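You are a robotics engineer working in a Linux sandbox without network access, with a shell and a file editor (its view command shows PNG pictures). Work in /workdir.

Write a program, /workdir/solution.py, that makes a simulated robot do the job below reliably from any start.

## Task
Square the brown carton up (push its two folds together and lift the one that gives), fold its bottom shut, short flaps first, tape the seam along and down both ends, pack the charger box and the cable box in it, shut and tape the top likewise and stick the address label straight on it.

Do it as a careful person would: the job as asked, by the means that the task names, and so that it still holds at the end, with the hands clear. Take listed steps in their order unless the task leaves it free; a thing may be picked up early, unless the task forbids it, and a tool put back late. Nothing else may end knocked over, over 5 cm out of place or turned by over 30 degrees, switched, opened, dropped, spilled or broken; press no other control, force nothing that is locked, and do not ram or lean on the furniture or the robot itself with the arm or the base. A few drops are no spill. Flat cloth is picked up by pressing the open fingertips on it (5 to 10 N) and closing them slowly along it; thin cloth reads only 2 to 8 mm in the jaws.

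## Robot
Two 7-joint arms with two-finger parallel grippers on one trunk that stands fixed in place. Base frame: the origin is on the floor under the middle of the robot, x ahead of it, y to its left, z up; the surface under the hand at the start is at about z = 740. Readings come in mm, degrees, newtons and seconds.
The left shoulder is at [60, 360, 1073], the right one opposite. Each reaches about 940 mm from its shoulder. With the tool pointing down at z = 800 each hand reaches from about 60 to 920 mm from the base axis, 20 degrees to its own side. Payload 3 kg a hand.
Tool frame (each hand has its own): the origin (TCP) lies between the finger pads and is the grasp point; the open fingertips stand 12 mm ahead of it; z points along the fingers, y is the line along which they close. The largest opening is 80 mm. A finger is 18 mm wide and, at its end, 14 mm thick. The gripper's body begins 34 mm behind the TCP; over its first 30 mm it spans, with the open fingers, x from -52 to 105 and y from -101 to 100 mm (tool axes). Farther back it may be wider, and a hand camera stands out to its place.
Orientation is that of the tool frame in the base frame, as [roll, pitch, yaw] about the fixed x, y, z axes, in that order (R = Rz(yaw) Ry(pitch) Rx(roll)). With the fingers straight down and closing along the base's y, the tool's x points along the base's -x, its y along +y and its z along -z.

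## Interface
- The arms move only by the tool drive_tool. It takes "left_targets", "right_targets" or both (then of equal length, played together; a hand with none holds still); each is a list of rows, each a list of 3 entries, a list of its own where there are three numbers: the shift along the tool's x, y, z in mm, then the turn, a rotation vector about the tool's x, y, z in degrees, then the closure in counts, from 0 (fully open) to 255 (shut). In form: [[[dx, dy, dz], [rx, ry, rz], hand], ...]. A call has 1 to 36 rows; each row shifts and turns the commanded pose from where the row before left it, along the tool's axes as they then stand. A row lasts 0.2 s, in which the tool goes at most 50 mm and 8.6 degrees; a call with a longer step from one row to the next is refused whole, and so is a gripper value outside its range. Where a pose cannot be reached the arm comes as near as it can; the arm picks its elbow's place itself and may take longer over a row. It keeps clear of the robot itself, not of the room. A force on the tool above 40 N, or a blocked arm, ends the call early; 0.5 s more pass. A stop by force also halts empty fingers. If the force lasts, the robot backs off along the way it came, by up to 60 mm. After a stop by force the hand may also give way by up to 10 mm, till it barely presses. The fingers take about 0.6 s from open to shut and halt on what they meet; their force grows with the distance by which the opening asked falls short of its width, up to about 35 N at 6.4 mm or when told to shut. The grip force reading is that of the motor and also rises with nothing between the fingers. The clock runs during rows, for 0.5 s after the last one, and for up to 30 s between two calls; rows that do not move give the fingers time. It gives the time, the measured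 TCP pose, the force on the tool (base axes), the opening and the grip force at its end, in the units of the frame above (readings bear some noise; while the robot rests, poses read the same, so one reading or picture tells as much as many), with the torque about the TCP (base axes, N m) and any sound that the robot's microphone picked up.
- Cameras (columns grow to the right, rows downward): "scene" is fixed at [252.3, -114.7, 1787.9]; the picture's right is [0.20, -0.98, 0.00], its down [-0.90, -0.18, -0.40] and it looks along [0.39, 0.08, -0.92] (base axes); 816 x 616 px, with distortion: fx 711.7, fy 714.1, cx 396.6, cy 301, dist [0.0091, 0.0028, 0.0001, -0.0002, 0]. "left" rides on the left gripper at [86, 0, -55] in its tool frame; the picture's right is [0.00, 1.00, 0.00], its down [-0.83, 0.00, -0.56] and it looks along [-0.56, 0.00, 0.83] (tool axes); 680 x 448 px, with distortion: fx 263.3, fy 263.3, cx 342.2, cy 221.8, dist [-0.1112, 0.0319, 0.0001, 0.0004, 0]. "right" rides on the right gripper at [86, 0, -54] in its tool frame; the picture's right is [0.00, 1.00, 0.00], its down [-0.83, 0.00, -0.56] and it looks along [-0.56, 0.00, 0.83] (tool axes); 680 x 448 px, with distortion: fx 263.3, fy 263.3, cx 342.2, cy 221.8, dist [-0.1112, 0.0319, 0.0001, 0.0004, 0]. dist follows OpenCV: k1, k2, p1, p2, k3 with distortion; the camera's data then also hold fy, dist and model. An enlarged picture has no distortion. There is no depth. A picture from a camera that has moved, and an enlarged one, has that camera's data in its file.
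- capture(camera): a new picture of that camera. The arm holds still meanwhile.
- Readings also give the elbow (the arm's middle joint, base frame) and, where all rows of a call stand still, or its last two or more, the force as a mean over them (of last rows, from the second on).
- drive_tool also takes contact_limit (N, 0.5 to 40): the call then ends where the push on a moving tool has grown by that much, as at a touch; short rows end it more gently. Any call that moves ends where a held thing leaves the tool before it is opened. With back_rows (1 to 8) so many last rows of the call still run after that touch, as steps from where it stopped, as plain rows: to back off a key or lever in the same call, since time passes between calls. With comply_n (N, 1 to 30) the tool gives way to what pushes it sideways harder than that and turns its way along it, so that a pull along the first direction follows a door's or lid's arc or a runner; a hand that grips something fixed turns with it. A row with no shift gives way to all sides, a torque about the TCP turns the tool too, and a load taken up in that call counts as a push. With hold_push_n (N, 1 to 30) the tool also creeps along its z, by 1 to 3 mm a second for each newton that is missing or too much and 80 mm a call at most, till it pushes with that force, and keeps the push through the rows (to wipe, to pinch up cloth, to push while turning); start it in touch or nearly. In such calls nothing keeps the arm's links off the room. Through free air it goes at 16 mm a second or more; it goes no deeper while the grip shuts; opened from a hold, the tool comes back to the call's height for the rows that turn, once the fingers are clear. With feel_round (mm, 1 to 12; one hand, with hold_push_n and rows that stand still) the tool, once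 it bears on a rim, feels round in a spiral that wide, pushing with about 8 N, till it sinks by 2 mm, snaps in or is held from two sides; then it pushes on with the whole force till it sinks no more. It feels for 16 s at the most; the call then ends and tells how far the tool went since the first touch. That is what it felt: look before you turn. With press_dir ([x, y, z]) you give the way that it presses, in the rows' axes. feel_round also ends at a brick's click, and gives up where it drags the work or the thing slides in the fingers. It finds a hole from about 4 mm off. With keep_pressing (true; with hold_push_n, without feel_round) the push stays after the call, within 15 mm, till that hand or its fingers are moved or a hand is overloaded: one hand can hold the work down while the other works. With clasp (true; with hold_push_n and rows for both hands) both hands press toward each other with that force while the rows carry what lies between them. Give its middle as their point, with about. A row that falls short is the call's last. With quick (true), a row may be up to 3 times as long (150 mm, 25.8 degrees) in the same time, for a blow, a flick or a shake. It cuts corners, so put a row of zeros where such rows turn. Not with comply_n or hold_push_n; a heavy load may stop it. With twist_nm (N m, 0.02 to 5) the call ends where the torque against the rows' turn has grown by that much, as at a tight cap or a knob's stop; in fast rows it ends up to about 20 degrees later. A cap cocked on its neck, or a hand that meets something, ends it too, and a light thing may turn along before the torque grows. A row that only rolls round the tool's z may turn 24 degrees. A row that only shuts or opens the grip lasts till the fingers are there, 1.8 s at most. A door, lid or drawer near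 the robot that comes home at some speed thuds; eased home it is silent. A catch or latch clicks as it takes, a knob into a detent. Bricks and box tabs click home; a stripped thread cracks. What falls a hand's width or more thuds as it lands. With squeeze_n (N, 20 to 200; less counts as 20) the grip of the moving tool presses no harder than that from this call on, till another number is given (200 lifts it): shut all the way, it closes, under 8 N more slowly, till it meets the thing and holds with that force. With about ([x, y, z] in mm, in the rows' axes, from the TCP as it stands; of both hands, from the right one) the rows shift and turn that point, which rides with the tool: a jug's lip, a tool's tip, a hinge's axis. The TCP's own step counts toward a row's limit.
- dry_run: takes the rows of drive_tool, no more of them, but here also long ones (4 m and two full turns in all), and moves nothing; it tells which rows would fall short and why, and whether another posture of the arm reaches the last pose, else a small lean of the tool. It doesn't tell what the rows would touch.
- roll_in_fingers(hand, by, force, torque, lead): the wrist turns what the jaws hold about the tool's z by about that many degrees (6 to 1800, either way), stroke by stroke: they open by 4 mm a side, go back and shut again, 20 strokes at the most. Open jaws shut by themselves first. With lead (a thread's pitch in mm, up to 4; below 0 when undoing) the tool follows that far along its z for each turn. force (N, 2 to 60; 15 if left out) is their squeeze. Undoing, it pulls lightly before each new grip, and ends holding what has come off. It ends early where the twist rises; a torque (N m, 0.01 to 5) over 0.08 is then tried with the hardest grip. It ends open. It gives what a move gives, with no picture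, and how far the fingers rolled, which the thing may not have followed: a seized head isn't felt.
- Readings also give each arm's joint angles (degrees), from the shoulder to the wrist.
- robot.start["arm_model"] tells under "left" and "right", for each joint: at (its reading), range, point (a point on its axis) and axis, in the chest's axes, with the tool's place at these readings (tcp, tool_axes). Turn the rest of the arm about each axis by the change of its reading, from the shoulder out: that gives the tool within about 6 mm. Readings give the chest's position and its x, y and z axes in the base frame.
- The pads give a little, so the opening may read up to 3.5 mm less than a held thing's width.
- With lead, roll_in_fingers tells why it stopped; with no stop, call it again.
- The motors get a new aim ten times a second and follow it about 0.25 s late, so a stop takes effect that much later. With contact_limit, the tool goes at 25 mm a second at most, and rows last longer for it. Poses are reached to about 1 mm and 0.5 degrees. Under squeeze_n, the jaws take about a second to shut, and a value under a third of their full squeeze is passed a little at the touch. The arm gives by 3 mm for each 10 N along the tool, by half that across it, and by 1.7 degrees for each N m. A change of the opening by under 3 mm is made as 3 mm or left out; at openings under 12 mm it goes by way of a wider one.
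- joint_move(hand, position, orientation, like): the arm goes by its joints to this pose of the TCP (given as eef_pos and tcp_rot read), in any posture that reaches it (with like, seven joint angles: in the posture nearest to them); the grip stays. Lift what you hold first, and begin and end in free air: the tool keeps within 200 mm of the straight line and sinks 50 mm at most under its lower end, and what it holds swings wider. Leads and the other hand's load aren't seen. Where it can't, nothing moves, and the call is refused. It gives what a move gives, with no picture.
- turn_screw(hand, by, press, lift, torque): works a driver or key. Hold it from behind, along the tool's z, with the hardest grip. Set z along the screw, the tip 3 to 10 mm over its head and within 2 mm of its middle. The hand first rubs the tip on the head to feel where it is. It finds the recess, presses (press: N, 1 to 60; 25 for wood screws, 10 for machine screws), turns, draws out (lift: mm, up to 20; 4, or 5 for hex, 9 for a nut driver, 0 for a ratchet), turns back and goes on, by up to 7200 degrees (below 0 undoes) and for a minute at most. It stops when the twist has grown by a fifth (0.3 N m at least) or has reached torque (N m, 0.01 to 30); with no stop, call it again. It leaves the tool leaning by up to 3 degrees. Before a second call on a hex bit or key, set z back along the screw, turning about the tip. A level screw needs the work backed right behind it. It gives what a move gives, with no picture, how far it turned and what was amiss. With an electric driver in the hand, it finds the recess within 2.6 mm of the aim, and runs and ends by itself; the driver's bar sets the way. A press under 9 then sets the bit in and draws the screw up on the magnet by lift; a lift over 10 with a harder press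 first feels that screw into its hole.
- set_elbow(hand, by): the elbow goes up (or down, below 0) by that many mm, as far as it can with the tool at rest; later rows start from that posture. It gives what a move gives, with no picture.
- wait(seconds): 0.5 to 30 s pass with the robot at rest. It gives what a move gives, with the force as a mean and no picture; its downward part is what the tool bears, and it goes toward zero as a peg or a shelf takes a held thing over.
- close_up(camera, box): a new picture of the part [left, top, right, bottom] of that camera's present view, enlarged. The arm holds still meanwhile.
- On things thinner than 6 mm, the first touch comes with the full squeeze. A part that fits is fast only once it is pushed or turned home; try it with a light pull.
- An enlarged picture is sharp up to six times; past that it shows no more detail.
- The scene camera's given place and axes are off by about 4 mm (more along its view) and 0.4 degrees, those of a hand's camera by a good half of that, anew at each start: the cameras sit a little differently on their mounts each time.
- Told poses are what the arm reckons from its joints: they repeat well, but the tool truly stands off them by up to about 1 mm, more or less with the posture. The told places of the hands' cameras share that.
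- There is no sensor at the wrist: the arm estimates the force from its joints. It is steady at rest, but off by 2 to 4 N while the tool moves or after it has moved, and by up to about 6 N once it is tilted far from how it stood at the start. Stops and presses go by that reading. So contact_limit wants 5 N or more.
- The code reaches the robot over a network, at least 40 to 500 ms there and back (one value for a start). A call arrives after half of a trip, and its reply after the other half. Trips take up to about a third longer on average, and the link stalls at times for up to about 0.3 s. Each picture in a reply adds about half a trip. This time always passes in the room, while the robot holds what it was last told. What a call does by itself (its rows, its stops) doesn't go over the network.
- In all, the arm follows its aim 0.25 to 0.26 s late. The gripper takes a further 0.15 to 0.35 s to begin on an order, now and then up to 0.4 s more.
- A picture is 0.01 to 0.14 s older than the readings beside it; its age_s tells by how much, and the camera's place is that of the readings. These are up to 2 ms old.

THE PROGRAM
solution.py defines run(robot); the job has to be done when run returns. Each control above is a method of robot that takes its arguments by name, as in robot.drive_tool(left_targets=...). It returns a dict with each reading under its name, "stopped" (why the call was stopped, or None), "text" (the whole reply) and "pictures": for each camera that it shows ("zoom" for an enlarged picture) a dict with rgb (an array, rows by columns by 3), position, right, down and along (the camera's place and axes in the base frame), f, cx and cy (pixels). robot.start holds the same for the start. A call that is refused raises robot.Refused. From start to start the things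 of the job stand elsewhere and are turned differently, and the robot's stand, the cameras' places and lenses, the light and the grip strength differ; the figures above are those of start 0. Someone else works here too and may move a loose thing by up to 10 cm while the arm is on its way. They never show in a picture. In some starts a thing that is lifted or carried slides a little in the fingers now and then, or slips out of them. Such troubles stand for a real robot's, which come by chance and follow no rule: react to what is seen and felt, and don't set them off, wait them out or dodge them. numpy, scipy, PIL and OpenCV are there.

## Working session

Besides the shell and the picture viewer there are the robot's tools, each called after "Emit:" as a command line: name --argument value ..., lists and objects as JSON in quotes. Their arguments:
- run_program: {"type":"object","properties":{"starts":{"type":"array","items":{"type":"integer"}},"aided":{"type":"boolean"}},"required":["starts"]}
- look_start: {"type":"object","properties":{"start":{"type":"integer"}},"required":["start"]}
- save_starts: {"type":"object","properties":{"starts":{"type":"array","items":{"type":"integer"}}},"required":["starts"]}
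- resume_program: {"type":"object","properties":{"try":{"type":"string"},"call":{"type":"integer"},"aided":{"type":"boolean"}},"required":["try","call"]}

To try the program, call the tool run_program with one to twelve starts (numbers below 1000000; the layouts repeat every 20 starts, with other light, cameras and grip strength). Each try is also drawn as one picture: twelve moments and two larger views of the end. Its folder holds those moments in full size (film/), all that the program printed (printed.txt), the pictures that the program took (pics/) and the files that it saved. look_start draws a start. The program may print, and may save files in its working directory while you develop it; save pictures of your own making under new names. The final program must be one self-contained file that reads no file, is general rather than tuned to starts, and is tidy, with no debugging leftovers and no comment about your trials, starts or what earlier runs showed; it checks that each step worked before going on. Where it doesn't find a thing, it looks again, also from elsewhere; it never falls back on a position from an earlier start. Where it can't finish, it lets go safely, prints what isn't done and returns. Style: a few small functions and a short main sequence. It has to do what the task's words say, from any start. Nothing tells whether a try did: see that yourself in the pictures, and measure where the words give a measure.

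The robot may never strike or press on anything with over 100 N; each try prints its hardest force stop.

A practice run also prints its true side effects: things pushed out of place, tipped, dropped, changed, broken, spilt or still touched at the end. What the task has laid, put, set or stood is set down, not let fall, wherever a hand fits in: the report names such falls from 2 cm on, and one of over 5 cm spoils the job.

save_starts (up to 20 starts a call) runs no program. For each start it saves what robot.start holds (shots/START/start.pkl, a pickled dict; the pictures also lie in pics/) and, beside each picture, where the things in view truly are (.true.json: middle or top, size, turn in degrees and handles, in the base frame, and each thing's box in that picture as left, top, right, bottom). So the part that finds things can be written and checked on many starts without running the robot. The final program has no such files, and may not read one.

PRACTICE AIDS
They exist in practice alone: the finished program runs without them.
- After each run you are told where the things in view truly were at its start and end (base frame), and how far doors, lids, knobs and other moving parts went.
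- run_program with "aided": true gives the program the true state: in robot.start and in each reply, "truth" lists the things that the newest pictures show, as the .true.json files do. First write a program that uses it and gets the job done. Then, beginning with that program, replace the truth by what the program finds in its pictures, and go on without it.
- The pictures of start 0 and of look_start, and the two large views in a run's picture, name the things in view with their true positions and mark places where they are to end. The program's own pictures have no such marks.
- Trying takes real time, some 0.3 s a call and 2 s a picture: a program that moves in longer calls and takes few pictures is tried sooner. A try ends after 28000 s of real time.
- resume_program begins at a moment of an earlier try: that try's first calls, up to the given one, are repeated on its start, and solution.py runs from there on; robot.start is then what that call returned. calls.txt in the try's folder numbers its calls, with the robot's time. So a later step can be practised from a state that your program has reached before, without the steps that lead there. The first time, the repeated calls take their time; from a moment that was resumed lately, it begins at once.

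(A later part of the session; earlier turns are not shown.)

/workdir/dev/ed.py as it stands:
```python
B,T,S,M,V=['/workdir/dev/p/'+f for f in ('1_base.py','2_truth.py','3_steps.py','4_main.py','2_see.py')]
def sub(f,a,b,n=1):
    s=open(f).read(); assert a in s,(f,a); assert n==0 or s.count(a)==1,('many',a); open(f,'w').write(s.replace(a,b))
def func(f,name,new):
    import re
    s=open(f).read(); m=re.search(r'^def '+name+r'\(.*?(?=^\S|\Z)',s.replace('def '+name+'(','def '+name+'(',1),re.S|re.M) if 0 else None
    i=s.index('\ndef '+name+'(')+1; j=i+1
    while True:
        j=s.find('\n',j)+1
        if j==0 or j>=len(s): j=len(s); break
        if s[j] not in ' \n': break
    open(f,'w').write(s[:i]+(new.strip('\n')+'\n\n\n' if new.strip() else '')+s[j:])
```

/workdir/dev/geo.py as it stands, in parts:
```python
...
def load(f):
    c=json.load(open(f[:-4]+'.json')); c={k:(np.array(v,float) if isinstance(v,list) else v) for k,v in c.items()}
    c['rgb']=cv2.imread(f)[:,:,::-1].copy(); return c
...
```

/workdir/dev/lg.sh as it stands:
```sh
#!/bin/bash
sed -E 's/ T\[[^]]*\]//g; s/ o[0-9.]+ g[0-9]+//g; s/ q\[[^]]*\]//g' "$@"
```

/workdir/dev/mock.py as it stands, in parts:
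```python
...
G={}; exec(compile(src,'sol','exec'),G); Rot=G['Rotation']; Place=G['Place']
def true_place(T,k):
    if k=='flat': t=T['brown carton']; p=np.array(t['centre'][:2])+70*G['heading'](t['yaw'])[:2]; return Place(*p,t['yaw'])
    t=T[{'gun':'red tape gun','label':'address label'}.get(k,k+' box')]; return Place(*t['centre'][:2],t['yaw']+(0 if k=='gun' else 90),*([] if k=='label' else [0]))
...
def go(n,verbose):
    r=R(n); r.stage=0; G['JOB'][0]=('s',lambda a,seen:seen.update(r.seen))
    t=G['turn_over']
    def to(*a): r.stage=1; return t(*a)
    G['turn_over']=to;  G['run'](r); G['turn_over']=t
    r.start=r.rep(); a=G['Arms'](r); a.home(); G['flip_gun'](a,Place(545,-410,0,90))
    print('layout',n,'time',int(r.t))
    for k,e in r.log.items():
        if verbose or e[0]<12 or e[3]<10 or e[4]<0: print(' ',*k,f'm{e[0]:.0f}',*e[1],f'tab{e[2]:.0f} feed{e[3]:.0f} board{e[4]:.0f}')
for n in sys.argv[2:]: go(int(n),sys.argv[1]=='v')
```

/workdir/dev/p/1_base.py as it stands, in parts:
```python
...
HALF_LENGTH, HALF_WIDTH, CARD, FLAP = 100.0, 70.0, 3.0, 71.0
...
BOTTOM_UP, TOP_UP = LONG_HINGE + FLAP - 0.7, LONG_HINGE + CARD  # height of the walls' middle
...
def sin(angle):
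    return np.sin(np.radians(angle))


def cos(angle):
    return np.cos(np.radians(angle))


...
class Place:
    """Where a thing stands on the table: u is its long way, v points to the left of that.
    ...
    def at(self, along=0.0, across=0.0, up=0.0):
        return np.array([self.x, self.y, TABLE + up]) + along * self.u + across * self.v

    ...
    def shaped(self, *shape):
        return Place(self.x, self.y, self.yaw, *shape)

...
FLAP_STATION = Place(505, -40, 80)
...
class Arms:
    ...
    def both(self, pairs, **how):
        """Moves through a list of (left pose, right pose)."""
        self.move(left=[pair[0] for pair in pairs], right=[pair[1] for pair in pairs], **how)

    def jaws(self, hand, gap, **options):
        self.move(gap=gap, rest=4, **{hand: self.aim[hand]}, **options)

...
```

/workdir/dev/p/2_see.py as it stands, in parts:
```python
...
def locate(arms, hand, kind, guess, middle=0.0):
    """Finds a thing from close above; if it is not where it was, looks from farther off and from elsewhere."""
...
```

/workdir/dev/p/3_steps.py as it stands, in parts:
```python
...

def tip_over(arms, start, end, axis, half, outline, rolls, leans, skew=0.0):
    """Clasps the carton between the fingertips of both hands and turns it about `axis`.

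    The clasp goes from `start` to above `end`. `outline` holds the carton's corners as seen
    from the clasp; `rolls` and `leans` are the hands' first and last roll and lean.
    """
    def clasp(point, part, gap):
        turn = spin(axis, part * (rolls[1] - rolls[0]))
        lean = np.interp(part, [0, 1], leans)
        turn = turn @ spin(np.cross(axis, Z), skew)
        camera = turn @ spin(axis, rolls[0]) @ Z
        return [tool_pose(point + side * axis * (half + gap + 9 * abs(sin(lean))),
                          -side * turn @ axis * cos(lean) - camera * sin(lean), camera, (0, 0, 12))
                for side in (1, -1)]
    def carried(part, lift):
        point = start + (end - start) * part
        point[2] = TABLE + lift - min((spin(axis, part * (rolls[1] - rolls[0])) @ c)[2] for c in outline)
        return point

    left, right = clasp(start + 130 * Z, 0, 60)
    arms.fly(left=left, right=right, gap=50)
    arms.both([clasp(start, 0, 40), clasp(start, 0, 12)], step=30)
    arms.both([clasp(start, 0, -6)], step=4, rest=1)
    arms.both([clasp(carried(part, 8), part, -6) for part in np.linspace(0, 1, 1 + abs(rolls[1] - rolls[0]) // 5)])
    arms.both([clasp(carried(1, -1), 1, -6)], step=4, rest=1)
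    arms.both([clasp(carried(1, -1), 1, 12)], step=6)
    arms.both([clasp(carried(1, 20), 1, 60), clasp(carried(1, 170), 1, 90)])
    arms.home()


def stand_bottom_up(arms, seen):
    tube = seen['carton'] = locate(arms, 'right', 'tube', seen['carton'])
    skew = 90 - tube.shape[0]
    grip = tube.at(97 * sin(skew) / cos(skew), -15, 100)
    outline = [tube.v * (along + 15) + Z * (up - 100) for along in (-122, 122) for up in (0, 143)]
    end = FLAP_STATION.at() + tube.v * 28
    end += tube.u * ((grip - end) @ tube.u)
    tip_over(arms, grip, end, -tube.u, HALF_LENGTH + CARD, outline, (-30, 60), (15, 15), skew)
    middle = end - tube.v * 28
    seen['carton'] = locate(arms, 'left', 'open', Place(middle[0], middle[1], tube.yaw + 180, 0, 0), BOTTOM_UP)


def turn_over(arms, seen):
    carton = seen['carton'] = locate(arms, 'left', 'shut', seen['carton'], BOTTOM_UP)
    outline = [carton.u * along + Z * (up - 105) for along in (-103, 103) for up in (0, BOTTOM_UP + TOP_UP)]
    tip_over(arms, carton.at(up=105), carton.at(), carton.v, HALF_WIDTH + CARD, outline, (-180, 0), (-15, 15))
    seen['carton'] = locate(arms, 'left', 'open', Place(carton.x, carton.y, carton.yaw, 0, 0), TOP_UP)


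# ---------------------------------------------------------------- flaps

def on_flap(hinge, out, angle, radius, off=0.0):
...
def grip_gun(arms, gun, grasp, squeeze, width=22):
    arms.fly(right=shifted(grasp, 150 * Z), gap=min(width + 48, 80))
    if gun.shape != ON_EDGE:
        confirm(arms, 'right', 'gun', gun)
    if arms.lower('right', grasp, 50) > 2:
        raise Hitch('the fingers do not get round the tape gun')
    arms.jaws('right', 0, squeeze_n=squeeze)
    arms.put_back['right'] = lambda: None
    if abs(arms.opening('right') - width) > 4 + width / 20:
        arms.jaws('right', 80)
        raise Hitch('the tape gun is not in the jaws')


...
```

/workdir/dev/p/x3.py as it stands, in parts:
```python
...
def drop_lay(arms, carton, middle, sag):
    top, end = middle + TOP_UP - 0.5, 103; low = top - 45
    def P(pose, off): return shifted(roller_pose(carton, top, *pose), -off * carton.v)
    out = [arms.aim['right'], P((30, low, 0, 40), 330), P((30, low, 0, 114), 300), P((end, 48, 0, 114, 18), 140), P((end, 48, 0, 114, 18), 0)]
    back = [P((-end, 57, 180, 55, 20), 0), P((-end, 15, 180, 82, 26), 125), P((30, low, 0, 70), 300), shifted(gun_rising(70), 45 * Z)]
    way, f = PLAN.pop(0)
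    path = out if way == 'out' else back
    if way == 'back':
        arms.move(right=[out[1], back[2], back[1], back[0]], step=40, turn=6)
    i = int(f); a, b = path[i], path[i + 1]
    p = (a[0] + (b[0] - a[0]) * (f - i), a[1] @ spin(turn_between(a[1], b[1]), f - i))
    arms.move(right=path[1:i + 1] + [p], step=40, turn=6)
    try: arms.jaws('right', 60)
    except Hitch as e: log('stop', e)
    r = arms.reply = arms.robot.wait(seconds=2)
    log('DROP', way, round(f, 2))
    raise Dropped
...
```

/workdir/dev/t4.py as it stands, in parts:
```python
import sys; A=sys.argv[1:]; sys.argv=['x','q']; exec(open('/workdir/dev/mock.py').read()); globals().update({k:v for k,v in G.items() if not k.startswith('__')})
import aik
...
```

Emit:
run_program --starts '[127,129,131,113]' --aided true

```text
start 127: the program crashed; ended at 320 s after 143 calls; force stops 0; side effects: none; picture: runs/058_start127/film.png
truly, at the start (base frame, mm): brown carton middle [620.0, -263.0, 742.0], turned -101.0 degrees; charger box middle [544.0, -63.0, 758.0], turned 44.0 degrees; brown carton inside top [576.0, -255.0, 813.0], turned -101.0 degrees; cable box middle [656.0, 88.0, 753.0], turned 119.0 degrees; address label middle [804.0, 49.0, 815.0], turned -93.0 degrees; brown carton back bottom flap middle [508.0, -383.0, 751.0], turned to 0.0 degrees (shut 90.0, open 0.0); brown carton right bottom flap middle [506.0, -414.0, 744.0], turned to -0.0 degrees (shut 90.0, open 0.0); brown carton back wall middle [592.0, -400.0, 751.0], turned to 178.0 degrees (shut 90.0, open 0.0); brown carton right wall middle [587.0, -430.0, 744.0], turned to 2.0 degrees (shut 90.0, open 0.0); brown carton front bottom flap middle [535.0, -246.0, 742.0], turned to 0.0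 degrees (shut 90.0, open 0.0); brown carton left bottom flap middle [545.0, -218.0, 748.0], turned to 0.0 degrees (shut 90.0, open 0.0); brown carton left wall middle [626.0, -234.0, 748.0], turned to 2.0 degrees (shut 90.0, open 0.0); label feeder middle [830.0, 47.0, 777.0], turned -93.0 degrees; brown carton back top flap middle [677.0, -417.0, 751.0], turned to 0.0 degrees (shut 90.0, open 0.0); brown carton right top flap middle [667.0, -446.0, 744.0], turned to -0.0 degrees (shut 90.0, open 0.0); brown carton front top flap middle [705.0, -280.0, 742.0], turned to 0.0 degrees (shut 90.0, open 0.0)
truly, at the end (base frame, mm): brown carton middle [536.0, 38.0, 861.0], turned 170.0 degrees; charger box middle [552.0, 244.0, 758.0], turned 90.0 degrees; brown carton inside top [524.0, -32.0, 906.0], turned 170.0 degrees; cable box middle [425.0, 244.0, 753.0], turned 90.0 degrees; address label middle [804.0, 49.0, 815.0], turned -93.0 degrees; red tape gun middle [386.0, -473.0, 784.0], turned 18.0 degrees; brown carton back bottom flap middle [511.0, -74.0, 934.0], turned to 52.4 degrees (shut 90.0, open 0.0); brown carton front bottom flap middle [531.0, 12.0, 935.0], turned to 49.7 degrees (shut 90.0, open 0.0); brown carton back wall middle [507.0, -102.0, 861.0], turned to 92.4 degrees (shut 90.0, open 0.0); brown carton right bottom flap middle [456.0, -22.0, 909.0], turned to 88.6 degrees (shut 90.0, open 0.0); brown carton left bottom flap middle [587.0, -42.0, 908.0], turned to 90.0 degrees (shut 90.0, open 0.0); brown carton right wall middle [421.0, -15.0, 861.0], turned to 87.6 degrees (shut 90.0, open 0.0); brown carton back top flap middle [507.0, -102.0, 775.0], turned to 0.5 degrees (shut 90.0, open 0.0)
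truly, parts that move: brown carton back bottom flap turns from 90 (shut) to 0 (open) degrees: 0 at the start, -56.8 to 90.6 on the way, 52.4 at the end; brown carton right bottom flap turns from 90 (shut) to 0 (open) degrees: -0 at the start, -0 to 151.5 on the way, 88.6 at the end; brown carton back wall turns from 90 (shut) to 0 (open) degrees: 178 at the start, 45 to 178 on the way, 92.4 at the end; brown carton right wall turns from 90 (shut) to 0 (open) degrees: 2 at the start, 2 to 135 on the way, 87.6 at the end; brown carton front bottom flap turns from 90 (shut) to 0 (open) degrees: 0 at the start, -63.8 to 89.7 on the way, 49.7 at the end; brown carton left bottom flap turns from 90 (shut) to 0 (open) degrees: 0 at the start, 0 to 158 on the way, 90 at the end; brown carton left wall turns from 90 (shut) to 0 (open) degrees: 2 at the start, 2 to 135 on the way, 87.6 at the end; brown carton back top flap turns from 90 (shut) to 0 (open) degrees: 0 at the start, -0.4 to 1.5 on the way, 0.5 at the end
Traceback (most recent call last):
  File "solution.py", line 1278, in run
    if not attempt(arms, step, seen, *details):
           ~~~~~~~^^^^^^^^^^^^^^^^^^^^^^^^^^^^
  File "solution.py", line 1174, in attempt
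    step(arms, *details)
    ~~~~^^^^^^^^^^^^^^^^
  File "solution.py", line 1317, in drops
    _withdraw(arms); gun_truth(arms, 'FELL')
                     ~~~~~~~~~^^^^^^^^^^^^^^
  File "solution.py", line 1305, in gun_truth
    log(tag, [(t['centre'], t['yaw'], t['tilt']) for t in r.get('truth') or [] if t.get('name') == 'red tape gun'], 't', round(r['clock']))
                                                                                                                               ~^^^^^^^^^
KeyError: 'clock'

start 129: the program crashed; ended at 377 s after 143 calls; force stops 0; side effects: none; picture: runs/058_start129/film.png
truly, at the start (base frame, mm): brown carton middle [564.0, -154.0, 742.0], turned -123.0 degrees; charger box middle [603.0, 125.0, 758.0], turned 133.0 degrees; brown carton inside top [527.0, -130.0, 813.0], turned -123.0 degrees; cable box middle [490.0, 240.0, 753.0], turned -102.0 degrees; address label middle [748.0, 83.0, 815.0], turned -93.0 degrees; brown carton back top flap middle [562.0, -318.0, 751.0], turned to 0.0 degrees (shut 90.0, open 0.0); brown carton back wall middle [489.0, -272.0, 751.0], turned to 178.0 degrees (shut 90.0, open 0.0); brown carton right top flap middle [542.0, -341.0, 744.0], turned to -0.0 degrees (shut 90.0, open 0.0); brown carton right wall middle [473.0, -297.0, 744.0], turned to 2.0 degrees (shut 90.0, open 0.0); brown carton front top flap middle [637.0, -200.0, 742.0], turned to 0.0 degrees (shut 90.0, open 0.0); brown carton back bottom flap middle [416.0, -225.0, 751.0], turned to 0.0 degrees (shut 90.0, open 0.0); brown carton left top flap middle [650.0, -173.0, 748.0], turned to 0.0 degrees (shut 90.0, open 0.0); brown carton right bottom flap middle [403.0, -253.0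, 744.0], turned to -0.0 degrees (shut 90.0, open 0.0); brown carton left wall middle [581.0, -128.0, 748.0], turned to 2.0 degrees (shut 90.0, open 0.0); red tape gun middle [651.0, -476.0, 769.0], turned 14.0 degrees; brown carton front bottom flap middle [492.0, -107.0, 742.0], turned to 0.0 degrees (shut 90.0, open 0.0)
truly, at the end (base frame, mm): brown carton middle [537.0, 41.0, 861.0], turned 170.0 degrees; charger box middle [553.0, 244.0, 758.0], turned 90.0 degrees; brown carton inside top [525.0, -30.0, 906.0], turned 170.0 degrees; cable box middle [424.0, 245.0, 753.0], turned -90.0 degrees; address label middle [748.0, 83.0, 815.0], turned -93.0 degrees; brown carton back bottom flap middle [515.0, -72.0, 933.0], turned to 53.5 degrees (shut 90.0, open 0.0); brown carton front bottom flap middle [533.0, 14.0, 935.0], turned to 50.2 degrees (shut 90.0, open 0.0); brown carton back wall middle [511.0, -101.0, 861.0], turned to 91.1 degrees (shut 90.0, open 0.0); brown carton right bottom flap middle [459.0, -20.0, 909.0], turned to 89.6 degrees (shut 90.0, open 0.0); brown carton left bottom flap middle [589.0, -41.0, 910.0], turned to 87.9 degrees (shut 90.0, open 0.0); brown carton right wall middle [423.0, -13.0, 861.0], turned to 88.9 degrees (shut 90.0, open 0.0)
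truly, parts that move: brown carton back top flap turns from 90 (shut) to 0 (open) degrees: 0 at the start, -0.2 to 1.8 on the way, 0.4 at the end; brown carton back wall turns from 90 (shut) to 0 (open) degrees: 178 at the start, 45 to 178 on the way, 91.1 at the end; brown carton right top flap turns from 90 (shut) to 0 (open) degrees: -0 at the start, -0 to -0 on the way, -0 at the end; brown carton right wall turns from 90 (shut) to 0 (open) degrees: 2 at the start, 2 to 135 on the way, 88.9 at the end; brown carton front top flap turns from 90 (shut) to 0 (open) degrees: 0 at the start, 0 to 1.9 on the way, 1.9 at the end; brown carton back bottom flap turns from 90 (shut) to 0 (open) degrees: 0 at the start, -58.5 to 90.8 on the way, 53.5 at the end; brown carton left top flap turns from 90 (shut) to 0 (open) degrees: 0 at the start, 0 to 0.7 on the way, 0.7 at the end; brown carton right bottom flap turns from 90 (shut) to 0 (open) degrees: -0 at the start, -0 to 156.4 on the way, 89.6 at the end
Traceback (most recent call last):
  File "solution.py", line 1278, in run
    if not attempt(arms, step, seen, *details):
           ~~~~~~~^^^^^^^^^^^^^^^^^^^^^^^^^^^^
  File "solution.py", line 1174, in attempt
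    step(arms, *details)
    ~~~~^^^^^^^^^^^^^^^^
  File "solution.py", line 1317, in drops
    _withdraw(arms); gun_truth(arms, 'FELL')
                     ~~~~~~~~~^^^^^^^^^^^^^^
  File "solution.py", line 1305, in gun_truth
    log(tag, [(t['centre'], t['yaw'], t['tilt']) for t in r.get('truth') or [] if t.get('name') == 'red tape gun'], 't', round(r['clock']))
                                                                                                                               ~^^^^^^^^^
KeyError: 'clock'

start 131: the program ran to its end; ended at 367 s after 168 calls; force stops 1, the hardest at 40 N; side effects: none; picture: runs/058_start131/film.png
truly, at the start (base frame, mm): brown carton middle [664.0, -197.0, 742.0], turned -103.0 degrees; charger box middle [524.0, 29.0, 758.0], turned -130.0 degrees; brown carton inside top [621.0, -187.0, 813.0], turned -103.0 degrees; cable box middle [668.0, -18.0, 753.0], turned 81.0 degrees; address label middle [700.0, 161.0, 815.0], turned -116.0 degrees; brown carton back bottom flap middle [548.0, -313.0, 751.0], turned to 0.0 degrees (shut 90.0, open 0.0); brown carton back wall middle [632.0, -333.0, 751.0], turned to 178.0 degrees (shut 90.0, open 0.0); brown carton right bottom flap middle [545.0, -344.0, 744.0], turned to -0.0 degrees (shut 90.0, open 0.0); label feeder middle [723.0, 149.0, 777.0], turned -116.0 degrees; brown carton right wall middle [625.0, -363.0, 744.0], turned to 2.0 degrees (shut 90.0, open 0.0); brown carton front bottom flap middle [580.0, -177.0, 742.0], turned to 0.0 degrees (shut 90.0, open 0.0); brown carton left bottom flap middle [591.0, -149.0, 748.0], turned to 0.0 degrees (shut 90.0, open 0.0); brown carton left wall middle [671.0, -168.0, 748.0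], turned to 2.0 degrees (shut 90.0, open 0.0); brown carton back top flap middle [716.0, -353.0, 751.0], turned to 0.0 degrees (shut 90.0, open 0.0); brown carton right top flap middle [705.0, -382.0, 744.0], turned to -0.0 degrees (shut 90.0, open 0.0); brown carton front top flap middle [748.0, -217.0, 742.0], turned to 0.0 degrees (shut 90.0, open 0.0)
truly, at the end (base frame, mm): brown carton middle [442.0, -27.0, 861.0], turned -101.0 degrees; charger box middle [427.0, 245.0, 758.0], turned -90.0 degrees; brown carton inside top [513.0, -41.0, 906.0], turned -101.0 degrees; cable box middle [554.0, 246.0, 753.0], turned 91.0 degrees; address label middle [700.0, 161.0, 815.0], turned -116.0 degrees; brown carton left bottom flap middle [532.0, 55.0, 944.0], turned to 0.1 degrees (shut 90.0, open 0.0); brown carton front bottom flap middle [442.0, -27.0, 948.0], turned to 0.1 degrees (shut 90.0, open 0.0); brown carton left wall middle [532.0, 55.0, 861.0], turned to 87.2 degrees (shut 90.0, open 0.0); brown carton right bottom flap middle [492.0, -144.0, 944.0], turned to 0.0 degrees (shut 90.0, open 0.0); brown carton left top flap middle [532.0, 55.0, 779.0], turned to 0.0 degrees (shut 90.0, open 0.0); brown carton front top flap middle [442.0, -27.0, 775.0], turned to 0.2 degrees (shut 90.0, open 0.0); brown carton back bottom flap middle [582.0, -62.0, 948.0], turned to 0.0 degrees (shut 90.0, open 0.0); brown carton back wall middle [582.0, -62.0, 861.0], turned to 92.8 degrees (shut 90.0, open 0.0); brown carton right wall middle [492.0, -144.0, 861.0], turned to 87.2 degrees (shut 90.0, open 0.0); brown carton back top flap middle [582.0, -62.0, 775.0], turned to 0.0 degrees (shut 90.0, open 0.0); brown carton right top flap middle [492.0, -144.0, 779.0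], turned to -0.0 degrees (shut 90.0, open 0.0)
truly, parts that move: brown carton back bottom flap turns from 90 (shut) to 0 (open) degrees: 0 at the start, 0 to 0 on the way, 0 at the end; brown carton back wall turns from 90 (shut) to 0 (open) degrees: 178 at the start, 45 to 178 on the way, 92.8 at the end; brown carton right bottom flap turns from 90 (shut) to 0 (open) degrees: -0 at the start, -0 to -0 on the way, 0 at the end; brown carton right wall turns from 90 (shut) to 0 (open) degrees: 2 at the start, 2 to 135 on the way, 87.2 at the end; brown carton front bottom flap turns from 90 (shut) to 0 (open) degrees: 0 at the start, 0 to 0.1 on the way, 0.1 at the end; brown carton left bottom flap turns from 90 (shut) to 0 (open) degrees: 0 at the start, 0 to 0.1 on the way, 0.1 at the end; brown carton left wall turns from 90 (shut) to 0 (open) degrees: 2 at the start, 2 to 135 on the way, 87.2 at the end; brown carton back top flap turns from 90 (shut) to 0 (open) degrees: 0 at the start, 0 to 0 on the way, 0 at the end
stand_bottom_up: stopped in row 19 (left hand): the force on the tool passed its limit at 40 N (the readings are from after the stop); the commanded pose is now the measured one
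stand_bottom_up: the right hand cannot reach
stand_bottom_up: nothing of the kind "tube" is to be seen
stand_bottom_up: nothing of the kind "tube" is to be seen
stand_bottom_up: the right hand cannot reach
GAVE UP standing it bottom up

start 113: the program crashed; ended at 346 s after 152 calls; force stops 0; side effects: none; picture: runs/058_start113/film.png
truly, at the start (base frame, mm): brown carton middle [672.0, -173.0, 742.0], turned -129.0 degrees; charger box middle [599.0, 78.0, 758.0], turned -46.0 degrees; brown carton inside top [638.0, -144.0, 813.0], turned -129.0 degrees; cable box middle [597.0, 228.0, 753.0], turned 134.0 degrees; address label middle [786.0, 141.0, 815.0], turned -105.0 degrees; brown carton back bottom flap middle [517.0, -226.0, 751.0], turned to 0.0 degrees (shut 90.0, open 0.0); brown carton right bottom flap middle [501.0, -252.0, 744.0], turned to -0.0 degrees (shut 90.0, open 0.0); label feeder middle [811.0, 134.0, 777.0], turned -105.0 degrees; brown carton back wall middle [584.0, -281.0, 751.0], turned to 178.0 degrees (shut 90.0, open 0.0); brown carton front bottom flap middle [606.0, -118.0, 742.0], turned to 0.0 degrees (shut 90.0, open 0.0); brown carton left bottom flap middle [628.0, -97.0, 748.0], turned to 0.0 degrees (shut 90.0, open 0.0); brown carton back top flap middle [650.0, -336.0, 751.0], turned to 0.0 degrees (shut 90.0, open 0.0); brown carton left wall middle [691.0, -149.0, 748.0], turned to 2.0 degrees (shut 90.0, open 0.0); brown carton front top flap middle [739.0, -227.0, 742.0], turned to 0.0 degrees (shut 90.0, open 0.0); brown carton left top flap middle [755.0, -202.0, 748.0], turned to 0.0 degrees (shut 90.0, open 0.0); red tape gun middle [581.0, -536.0, 769.0], turned 10.0 degrees
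truly, at the end (base frame, mm): brown carton middle [538.0, 36.0, 861.0], turned 171.0 degrees; charger box middle [549.0, 244.0, 758.0], turned -90.0 degrees; brown carton inside top [526.0, -34.0, 906.0], turned 171.0 degrees; cable box middle [425.0, 245.0, 753.0], turned 90.0 degrees; address label middle [786.0, 141.0, 815.0], turned -105.0 degrees; brown carton back bottom flap middle [515.0, -77.0, 934.0], turned to 52.9 degrees (shut 90.0, open 0.0); brown carton front bottom flap middle [533.0, 10.0, 936.0], turned to 48.6 degrees (shut 90.0, open 0.0); brown carton back wall middle [511.0, -105.0, 861.0], turned to 91.8 degrees (shut 90.0, open 0.0); brown carton right bottom flap middle [459.0, -24.0, 909.0], turned to 89.3 degrees (shut 90.0, open 0.0); brown carton left bottom flap middle [590.0, -44.0, 909.0], turned to 88.0 degrees (shut 90.0, open 0.0); brown carton right wall middle [424.0, -18.0, 861.0], turned to 88.2 degrees (shut 90.0, open 0.0); red tape gun middle [708.0, -265.0, 767.0], turned -117.0 degrees; brown carton back top flap middle [511.0, -104.0, 775.0], turned to 0.4 degrees (shut 90.0, open 0.0)
truly, parts that move: brown carton back bottom flap turns from 90 (shut) to 0 (open) degrees: 0 at the start, -56.2 to 90.4 on the way, 52.9 at the end; brown carton right bottom flap turns from 90 (shut) to 0 (open) degrees: -0 at the start, -0 to 156.5 on the way, 89.3 at the end; brown carton back wall turns from 90 (shut) to 0 (open) degrees: 178 at the start, 45 to 178 on the way, 91.8 at the end; brown carton front bottom flap turns from 90 (shut) to 0 (open) degrees: 0 at the start, -67 to 88.1 on the way, 48.6 at the end; brown carton left bottom flap turns from 90 (shut) to 0 (open) degrees: 0 at the start, 0 to 149.2 on the way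, 88 at the end; brown carton back top flap turns from 90 (shut) to 0 (open) degrees: 0 at the start, -0.4 to 2.4 on the way, 0.4 at the end; brown carton left wall turns from 90 (shut) to 0 (open) degrees: 2 at the start, 2 to 135 on the way, 88.2 at the end; brown carton front top flap turns from 90 (shut) to 0 (open) degrees: 0 at the start, -0.5 to 2 on the way, 1.9 at the end
Traceback (most recent call last):
  File "solution.py", line 1278, in run
    if not attempt(arms, step, seen, *details):
           ~~~~~~~^^^^^^^^^^^^^^^^^^^^^^^^^^^^
  File "solution.py", line 1174, in attempt
    step(arms, *details)
    ~~~~^^^^^^^^^^^^^^^^
  File "solution.py", line 1317, in drops
    _withdraw(arms); gun_truth(arms, 'FELL')
                     ~~~~~~~~~^^^^^^^^^^^^^^
  File "solution.py", line 1305, in gun_truth
    log(tag, [(t['centre'], t['yaw'], t['tilt']) for t in r.get('truth') or [] if t.get('name') == 'red tape gun'], 't', round(r['clock']))
                                                                                                                               ~^^^^^^^^^
KeyError: 'clock'
```

```bash
cd /workdir/runs; awk '/== 5/,0' 058_start131/log.txt | head -24 | sed -E 's/ T\[[^]]*\]//g; s/ o[0-9.]+ g[0-9]+//g' | cut -c1-260; for s in 127 129 113; do echo $s; awk '/== 9/,0' 058_start$s/log.txt | ../dev/lg.sh | tail -22 | grep -E "truth red|DROP|sag|stop|short|drop_lay" | cut -c1-150; done; grep -c . 058_start129/log.txt; grep -n HITCH 058*/log.txt | cut -c1-200
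```

```text
== 5 standing it bottom up @71
#72 t139 look:1234 R[316,-39,1182] F[2,-3,3] q[38,-35,15,138,-5,65,53]
@73 t139 r tube 494,-39,-104,89 iou 0.97
#74 t147 tip_over:756 L[518,134,972] F[-1,-2,1] q[-32,16,38,134,76,72,5] R[436,-208,972] F[1,0,2] q[79,-76,-89,169,41,1,22]
#75 t149 tip_over:757 L[507,89,842] F[-1,-2,0] q[-25,38,37,129,77,57,-8] R[448,-161,842] F[-1,0,2] q[94,-95,-113,158,33,-10,4]
#76 t151 tip_over:758 L[506,78,843] F[2,13,2] q[-24,38,38,129,78,56,-9] R[452,-150,842] F[-5,-14,3] q[97,-97,-113,158,32,-13,4]
#77 t155 tip_over:759 L[562,66,891] F[-1,0,0] q[-14,44,28,106,58,79,96] R[508,-164,890] F[1,-3,3] q[112,-56,-112,140,55,39,91] stopped in row 19 (left hand): the force on the tool passed its limit at 40 N (the readings are from after the stop); the commanded p
HITCH ['stand_bottom_up:773', 'tip_over:759', 'both:224'] stopped in row 19 (left hand): the force on the tool passed its limit at 40 N (the readings are from after the stop); the commanded pose is now the measured one
#79 t159 back_off:263 R[506,-189,1020] F[3,0,3] q[93,-43,-91,144,58,48,105]
#80 t165 withdraw:256 R[428,-381,1120] F[5,-2,1] q[50,-48,-42,142,-31,79,25]
#81 t167 back_off:263 L[572,87,1020] F[-3,-3,-2] q[-19,30,30,108,61,88,105]
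#82 t172 withdraw:256 L[430,331,1120] F[1,-2,0] q[-21,-36,22,143,14,72,-8]
#83 t175 look:1234 R[315,-40,1182] F[2,-3,2] q[65,-34,-6,137,-19,68,66]
   truth brown carton [442.0, -27.0, 861.0] -101.0 {'tilt': 90}
@84 t175 r tube NONE
#85 t180 look:1234 R[256,-40,1263] F[1,-2,1] q[66,-37,0,128,-15,82,68]
@86 t180 r tube 552,-34,-13,63 iou 0.84
#87 t184 look:1234 R[374,-35,1182] F[2,-1,2] q[63,-27,-10,132,-20,65,60]
@88 t184 r tube NONE
#89 t188 look:1234 R[411,-262,1263] F[1,-3,0] q[73,-59,-38,129,-25,86,-25]
@90 t188 r tube NONE
#91 t194 look:1234 R[242,-300,1262] F[0,-2,2] q[41,-76,-4,146,-15,96,36]
@92 t194 r tube NONE
#93 t198 look:1234 R[462,-301,1263] F[0,-2,1] q[44,-42,-24,129,-23,75,27]
127
   truth red tape gun [544.0, -409.0, 770.0] 0.0 {'tilt': 1}
   truth red tape gun [590.0, -506.0, 897.0] 16.0 {'tilt': 70}
  sag -> -0.07
#133 t296 drop_lay:1297 R[409,-364,928] F[-1,6,-2]
   truth red tape gun [453.0, -371.0, 916.0] -7.0 {'tilt': 89}
#134 t298 drop_lay:1298 R[409,-364,929] F[-1,6,1]
   truth red tape gun [448.0, -380.0, 888.0] -3.0 {'tilt': 104}
DROP out 0.9
   truth red tape gun [442.0, -422.0, 884.0] 5.0 {'tilt': 111}
   truth red tape gun [386.0, -473.0, 784.0] 18.0 {'tilt': 90}
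129
   truth red tape gun [541.0, -408.0, 771.0] 0.0 {'tilt': 0}
   truth red tape gun [588.0, -507.0, 898.0] 16.0 {'tilt': 70}
  sag -> -0.18
#133 t347 drop_lay:1297 R[758,-112,1021] F[0,2,-7]
   truth red tape gun [757.0, -114.0, 976.0] 171.0 {'tilt': 90}
#134 t350 drop_lay:1298 R[758,-112,1021] F[0,0,-4] heard: thud
   truth red tape gun [726.0, -109.0, 861.0] 170.0 {'tilt': 90}
DROP out 3.7
113
   truth red tape gun [545.0, -409.0, 770.0] 0.0 {'tilt': 0}
   truth red tape gun [590.0, -505.0, 897.0] 16.0 {'tilt': 70}
  sag -> -0.47
#140 t315 drop_lay:1294 R[316,-4,1029] F[-2,-2,-3]
   truth red tape gun [354.0, -16.0, 1003.0] -18.0 {'tilt': 86}
#141 t317 drop_lay:1297 R[380,-146,1084] F[-1,1,-6]
   truth red tape gun [402.0, -155.0, 1043.0] -37.0 {'tilt': 85}
#142 t319 drop_lay:1298 R[380,-147,1084] F[0,1,-2] heard: thud
DROP back 1.04
   truth red tape gun [708.0, -265.0, 767.0] -117.0 {'tilt': 176}
179
058_start131/log.txt:101:HITCH ['stand_bottom_up:773', 'tip_over:759', 'both:224'] stopped in row 19 (left hand): the force on the tool passed its limit at 40 N (the readings are from after the stop);
058_start131/log.txt:124:HITCH ['stand_bottom_up:773', 'tip_over:756', 'fly:218'] the right hand cannot reach
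058_start131/log.txt:145:HITCH ['stand_bottom_up:767', 'locate:500'] nothing of the kind "tube" is to be seen
058_start131/log.txt:166:HITCH ['stand_bottom_up:767', 'locate:500'] nothing of the kind "tube" is to be seen
058_start131/log.txt:188:HITCH ['stand_bottom_up:773', 'tip_over:756', 'fly:218'] the right hand cannot reach
```

View /workdir/runs/058_start131/film.png

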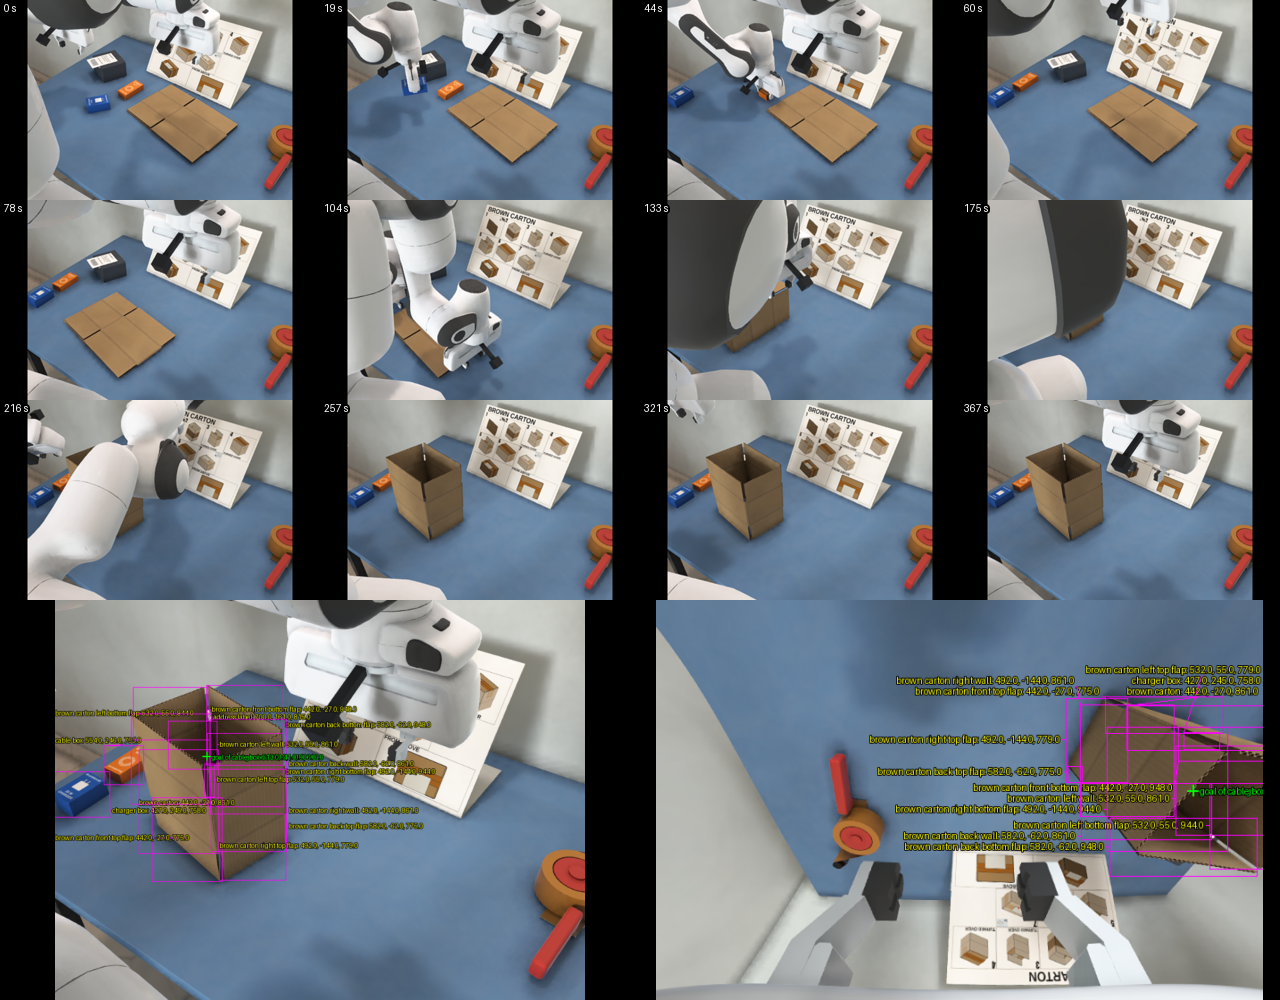

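```bash
cd /workdir/dev; python mock.py v 11 | grep -E "stand_bottom" | cut -c1-160; grep -h -E "tip_over:7.. " ../runs/058_start1{27,29,13}/log.txt | grep -E ":75[89]" | sed -E 's/ T\[[^]]*\]//g; s/ o[0-9.]+ g[0-9]+//g' | cut -c1-170; grep -h "r tube" ../runs/05[78]*/log.txt | cut -c1-60 | awk 'NR%2==0' | head -12; sed -n 60,95p ../runs/058_start131/log.txt | ./lg.sh | cut -c1-130; python - <<'E'
import json,glob
for n in range(20):
    for f in glob.glob(f'/workdir/shots/{n}/pics/*scene.true.json'):
        for t in json.load(open(f))['things']:
            if t['name']=='label feeder': print(n,t['centre'],t['size'],t['yaw'],end=' | ')
E
```

```text
  stand_bottom_up 767 right m37 767 [ 306.  -42. 1183.] [ 87. -38. -22. 137. -31.  74.  76.] tab462 feed386 board749
  stand_bottom_up 756 left m33 756 [ 477.  211. 1031.] [ 24. -13. -19. 144.  51.  61.   7.] tab175 feed116 board999
  stand_bottom_up 756 right m3 756 [ 389. -156. 1040.] [ 74. -56. -76. 171. -68.   4. 115.] tab175 feed332 board438
  stand_bottom_up 757 left m38 757 [507. 130. 947.] [ 72.  38. -71. 136. 102. 109.   1.] tab45 feed55 board999
  stand_bottom_up 757 right m8 757 [ 429. -207.  947.] [  78.  -86. -119.  166.  -60.    4.   91.] tab45 feed364 board343
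  stand_bottom_up 758 left m43 758 [494.  77. 843.] [ 66.  48. -54. 132. 114. 107.  -5.] tab45 feed52 board267
  stand_bottom_up 758 right m24 758 [ 439. -160.  843.] [ 108.  -62. -111.  150.   99.   22.  -41.] tab45 feed346 board339
  stand_bottom_up 759 left m25 759 [558.  55. 887.] [ 57.  61. -57. 105. 108. 127.  94.] tab53 feed-12 board173
  stand_bottom_up 759 right m23 759 [ 465. -151.  906.] [104. -58. -99. 151.  78.  18.  19.] tab53 feed314 board238
  stand_bottom_up 760 left m25 760 [558.  55. 884.] [ 58.  62. -57. 105. 108. 127.  94.] tab46 feed-12 board167
  stand_bottom_up 760 right m37 760 [ 508. -161.  884.] [ 122.  -45. -122.  137.   65.   51.   88.] tab46 feed314 board233
  stand_bottom_up 761 left m28 761 [559.  59. 878.] [ 44.  51. -40. 104.  94. 114.  91.] tab46 feed-11 board163
  stand_bottom_up 761 right m37 761 [ 507. -166.  878.] [ 122.  -47. -122.  136.   63.   50.   88.] tab46 feed318 board234
  stand_bottom_up 762 left m16 762 [ 580.  148. 1049.] [ 57.  57. -76. 106. 105. 143. 103.] tab57 feed-3 board220
  stand_bottom_up 762 right m22 762 [ 487. -255. 1049.] [ 80.  10. -95. 141.  79. 101.  97.] tab57 feed355 board249
  stand_bottom_up 763 left m22 763 [ 573.  157. 1052.] [ 61.  62. -84. 107. 107. 147.  97.] tab228 feed152 board999
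  stand_bottom_up 763 right m28 763 [ 484. -261. 1052.] [  87.   15. -103.  141.   79.  103.   91.] tab229 feed412 board369
  stand_bottom_up 775 left m37 775 [ 432.  292. 1135.] [  3. -33.   6. 141.   4.  72.   7.] tab436 feed360 board618
#76 t158 tip_over:758 L[496,76,843] F[2,12,1] q[18,30,-5,131,95,78,-11] R[442,-152,843] F[-4,-9,1] q[96,-96,-111,158,42,-13,-3]
#77 t162 tip_over:759 L[561,61,887] F[1,11,1] q[16,41,-6,106,77,95,93] R[509,-167,885] F[-2,-9,-1] q[116,-53,-116,137,55,45,93]
#75 t180 tip_over:758 L[517,79,842] F[4,20,-1] q[-19,37,33,126,77,59,-6] R[450,-147,842] F[-6,-17,0] q[97,-98,-119,160,7,-16,24]
#76 t184 tip_over:759 L[570,64,885] F[2,18,-5] q[-10,47,24,100,57,85,100] R[503,-162,885] F[-6,-16,-2] q[107,-69,-109,143,45,27,98]
#83 t175 tip_over:758 L[504,80,844] F[3,16,6] q[-27,39,42,130,74,53,-6] R[438,-146,841] F[-6,-16,2] q[14,20,-5,155,122,78,-25]
#84 t179 tip_over:759 L[569,62,886] F[3,16,4] q[-14,48,29,101,53,82,102] R[503,-164,885] F[-5,-16,-1] q[7,23,-6,139,94,83,79]
@69 t141 r tube 491,-37,-101,89 iou 0.93
@68 t146 r tube 493,-42,-106,89 iou 0.94
@108 t235 r tube 496,-44,-109,88 iou 0.95
@75 t159 r tube 488,-39,-105,88 iou 0.95
@80 t165 r tube 487,-35,-106,88 iou 0.95
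@73 t145 r tube 485,-44,-103,91 iou 0.95
@72 t167 r tube 498,-37,-106,88 iou 0.95
@73 t139 r tube 494,-39,-104,89 iou 0.97
@86 t180 r tube 552,-34,-13,63 iou 0.84
@90 t188 r tube NONE
@94 t198 r tube NONE
@98 t208 r tube 548,-38,-14,70 iou 0.81
#42 t64 drag:669 R[643,-267,804] F[2,-4,2]
#43 t66 drag:671 R[644,-267,765] F[0,-4,12]
#44 t67 bear_down:649 R[644,-267,765] F[0,-3,14]
  bear right -> 1.23
#45 t72 drag:673 R[472,-110,764] F[7,-4,15]
   truth brown carton [494.0, -41.0, 742.0] -103.0 {'tilt': 0}
#46 t74 drag:674 R[469,-110,870] F[2,-2,0]
#47 t76 look:1234 R[401,-110,1138] F[2,-1,1]
@48 t76 r flat 471,-111,-103 iou 0.98
#49 t78 check_cameras:690 R[429,-380,1120] F[1,0,0]
#50 t81 look:1234 L[482,-42,1137] F[0,0,0]
@51 t81 l flat 473,-108,-103 iou 0.97
#52 t85 look:1234 L[400,-111,1136] F[2,2,-1]
@53 t85 l flat 474,-114,-103 iou 0.97
  cal left [-2.5  3.4  0. ]
#54 t89 check_cameras:692 L[430,330,1119] F[1,0,-1]
#55 t92 look:1234 R[483,-178,1137] F[4,-2,3]
@56 t92 r flat 479,-112,-103 iou 0.97
#57 t96 look:1234 R[404,-111,1137] F[3,-2,2]
@58 t96 r flat 471,-111,-103 iou 0.98
  cal right [-4.5  2.9  0. ]
== 4 squaring the carton @58
#59 t97 look:1234 R[404,-111,1137] F[3,-2,2]
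@60 t97 r flat 476,-108,-103 iou 0.98
#61 t102 square_up:720 L[518,78,873] F[0,-2,1] R[433,-295,881] F[4,-3,2]
#62 t104 square_up:721 L[518,78,753] F[0,-1,2] R[433,-294,761] F[2,-3,1]
#63 t106 square_up:722 L[516,67,753] F[8,29,5] R[436,-281,760] F[-4,-32,6]
#64 t112 square_up:725 L[517,72,757] F[1,1,-2] R[463,-169,894] F[-1,-7,16]
#65 t116 square_up:725 L[554,236,854] F[0,-2,-1] R[489,-54,857] F[4,-2,4]
#67 t128 square_up:727 R[460,-174,895] F[2,-3,2]
#68 t129 square_up:728 L[554,235,1014] F[-1,-3,-2] R[445,-244,1005] F[1,0,2]
#69 t133 square_up:729 L[429,330,1119] F[0,-1,1]
#70 t136 look:1234 R[313,-39,1182] F[1,-4,2]
@71 t136 r tube 494,-39,-104,89 iou 0.97
== 5 standing it bottom up @71
#72 t139 look:1234 R[316,-39,1182] F[2,-3,3]
2 [801.0, 74.0, 777.0] [120.0, 118.0, 75.0] -97.0 | 4 [834.0, 83.0, 777.0] [120.0, 118.0, 75.0] -72.0 | 5 [881.0, 242.0, 777.0] [120.0, 118.0, 75.0] -69.0 | 6 [823.0, 154.0, 777.0] [120.0, 118.0, 75.0] -70.0 | 8 [828.0, 161.0, 777.0] [120.0, 118.0, 75.0] -90.0 | 11 [723.0, 149.0, 777.0] [120.0, 118.0, 75.0] -116.0 | 12 [824.0, 36.0, 777.0] [120.0, 118.0, 75.0] -90.0 | 14 [830.0, 151.0, 777.0] [120.0, 118.0, 75.0] -121.0 | 15 [773.0, 163.0, 777.0] [120.0, 118.0, 75.0] -74.0 | 19 [866.0, 141.0, 777.0] [120.0, 118.0, 75.0] -78.0 | 
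```

```bash
cd /workdir/dev; python - <<'E'
from ed import *
sub(S,'''def tip_over(arms, start, end, axis, half, outline, rolls, leans, skew=0.0):
    """Clasps the carton between the fingertips of both hands and turns it about `axis`.

    The clasp goes from `start` to above `end`. `outline` holds the carton's corners as seen
    from the clasp; `rolls` and `leans` are the hands' first and last roll and lean.
    """''','''def tip_over(arms, seen, after, start, end, axis, half, outline, rolls, leans, skew=0.0):
    """Clasps the carton between the fingertips of both hands and turns it about `axis`, to stand at `after`.

    The clasp goes from `start` to above `end`. `outline` holds the carton's corners as seen
    from the clasp; `rolls` and `leans` are the hands' first and last roll and lean.
    """''')
sub(S,'''    arms.both([clasp(carried(part, 8), part, -6) for part in np.linspace(0, 1, 1 + abs(rolls[1] - rolls[0]) // 5)])
''','''    turning = [clasp(carried(part, 8), part, -6) for part in np.linspace(0, 1, 1 + (rolls[1] - rolls[0]) // 5)]
    arms.both(turning[:-7])
    seen['carton'] = after  # from here on it would land that way up
    arms.both(turning[-7:])
''')
func(S,'stand_bottom_up','''
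def stand_bottom_up(arms, seen):
    if len(seen['carton'].shape) == 1:
        tube = seen['carton'] = locate(arms, 'right', 'tube', seen['carton'])
        skew = 90 - tube.shape[0]
        grip = tube.at(97 * sin(skew) / cos(skew), -15, 100)
        outline = [tube.v * (along + 15) + Z * (up - 100) for along in (-122, 122) for up in (0, 143)]
        middle = FLAP_STATION.at() + tube.u * ((grip - FLAP_STATION.at()) @ tube.u)
        tip_over(arms, seen, Place(*middle[:2], tube.yaw + 180, 0, 0), grip, middle + 28 * tube.v,
                 -tube.u, HALF_LENGTH + CARD, outline, (-30, 60), (15, 0), skew)
    seen['carton'] = locate(arms, 'left', 'open', seen['carton'], BOTTOM_UP)
''')
func(S,'turn_over','''
def turn_over(arms, seen):
    if not seen['carton'].shape:
        carton = seen['carton'] = locate(arms, 'left', 'shut', seen['carton'], BOTTOM_UP)
        outline = [carton.u * along + Z * (up - 105) for along in (-103, 103) for up in (0, BOTTOM_UP + TOP_UP)]
        tip_over(arms, seen, carton.shaped(0, 0), carton.at(up=105), carton.at(),
                 carton.v, HALF_WIDTH + CARD, outline, (-180, 0), (-15, 15))
    seen['carton'] = locate(arms, 'left', 'open', seen['carton'], TOP_UP)
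''')
sub('p/x3.py',", 't', round(r['clock']))",", 't', round(arms.reply['clock']))")
sub('p/x3.py',"arms.jaws('right', 60)","arms.jaws('right', 80)")
E
python - <<'E'
import re,subprocess
s=open('/workdir/dev/mock.py').read()
s=s.replace("if verbose or e[0]<12 or e[3]<10 or e[4]<0:","if verbose or e[0]<M0 or e[3]<F0 or e[4]<0:").replace("def true_place(T,k):","import os; M0=float(os.environ.get('M0',12)); F0=float(os.environ.get('F0',10))\ndef true_place(T,k):",1)
open('/workdir/dev/mock.py','w').write(s)
E
python mock.py v 11 | grep -E "stand_bottom" | cut -c1-160 | sed -n 6,20p;  M0=-5 F0=25 python mock.py q 11 | cut -c1-160
```

```text
  stand_bottom_up 758 left m43 758 [494.  77. 843.] [ 66.  48. -54. 132. 114. 107.  -5.] tab45 feed52 board267
  stand_bottom_up 758 right m24 758 [ 439. -160.  843.] [ 108.  -62. -111.  150.   99.   22.  -41.] tab45 feed346 board339
  stand_bottom_up 760 left m42 760 [493.  70. 851.] [ 66.  45. -52. 133. 113. 104.  -5.] tab53 feed47 board220
  stand_bottom_up 760 right m23 760 [ 450. -148.  873.] [ 112.  -49. -109.  151.   98.   31.  -20.] tab53 feed334 board289
  stand_bottom_up 762 left m31 762 [555.  54. 885.] [ 52.  51. -45. 115. 111. 118.  91.] tab48 feed-9 board179
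  stand_bottom_up 762 right m28 762 [ 486. -155.  918.] [ 108.  -51. -107.  146.   77.   39.   49.] tab48 feed334 board246
  stand_bottom_up 763 left m31 763 [555.  54. 882.] [ 52.  52. -46. 115. 112. 118.  91.] tab39 feed-18 board173
  stand_bottom_up 763 right m33 763 [ 506. -159.  882.] [ 114.  -57. -116.  141.   77.   42.   73.] tab39 feed337 board240
  stand_bottom_up 764 left m31 764 [556.  58. 876.] [ 40.  46. -33. 114. 103. 109.  88.] tab39 feed-17 board169
  stand_bottom_up 764 right m33 764 [ 502. -176.  876.] [ 114.  -53. -119.  141.   77.   47.   73.] tab39 feed342 board241
  stand_bottom_up 765 left m16 765 [ 577.  147. 1047.] [ 58.  43. -69. 118. 106. 130. 103.] tab50 feed-7 board999
  stand_bottom_up 765 right m23 765 [ 485. -252. 1047.] [ 69. -31. -81. 151.  75.  63.  97.] tab50 feed378 board257
  stand_bottom_up 766 left m22 766 [ 571.  155. 1050.] [ 61.  44. -73. 119. 104. 129.  97.] tab220 feed144 board999
  stand_bottom_up 766 right m23 766 [ 478. -268. 1056.] [ 57. -33. -67. 153.  65.  55.  88.] tab221 feed430 board377
  stand_bottom_up 778 left m37 778 [ 432.  292. 1135.] [  3. -33.   6. 141.   4.  72.   7.] tab436 feed360 board618
The carton is packed, taped and labelled.
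layout 11 time 753
  park_box 568 left m49 568 [638. -13. 760.] [31. 50.  2. 91. -2. 39. 25.] tab61 feed22 board116
  park_box 570 left m49 570 [638. -13. 760.] [31. 50.  2. 91. -2. 39. 25.] tab61 feed22 board116
  park_box 574 left m52 574 [638. -13. 782.] [31. 47.  2. 92. -2. 41. 25.] tab84 feed22 board130
  square_up 725 left m45 725 [533. 173. 835.] [ -22.   24.   37.  134.   33.   30. -119.] tab13 feed18 board177
  stand_bottom_up 762 left m31 762 [555.  54. 885.] [ 52.  51. -45. 115. 111. 118.  91.] tab48 feed-9 board179
  stand_bottom_up 763 left m31 763 [555.  54. 882.] [ 52.  52. -46. 115. 112. 118.  91.] tab39 feed-18 board173
  stand_bottom_up 764 left m31 764 [556.  58. 876.] [ 40.  46. -33. 114. 103. 109.  88.] tab39 feed-17 board169
  stand_bottom_up 765 left m16 765 [ 577.  147. 1047.] [ 58.  43. -69. 118. 106. 130. 103.] tab50 feed-7 board999
  turn_over 757 left m46 757 [542. 112. 952.] [ 114.  -68. -102.  134.   17.   33. -110.] tab22 feed24 board188
  turn_over 760 left m48 760 [532.  50. 865.] [ 129.  -73. -112.  129.   45.   26.    4.] tab10 feed2 board196
  turn_over 762 left m49 762 [532.  50. 861.] [ 129.  -73. -112.  129.   44.   26.   10.] tab42 feed15 board173
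  turn_over 763 left m54 763 [533.  50. 817.] [ 130.  -80. -115.  126.   17.   24.   58.] tab33 feed6 board167
  turn_over 764 left m54 764 [536.  68. 811.] [ 129.  -78. -117.  126.   20.   26.   55.] tab33 feed6 board164
  turn_over 765 left m46 765 [547. 145. 982.] [ 111.  -54. -101.  133.   33.   43.   61.] tab44 feed-1 board999
```

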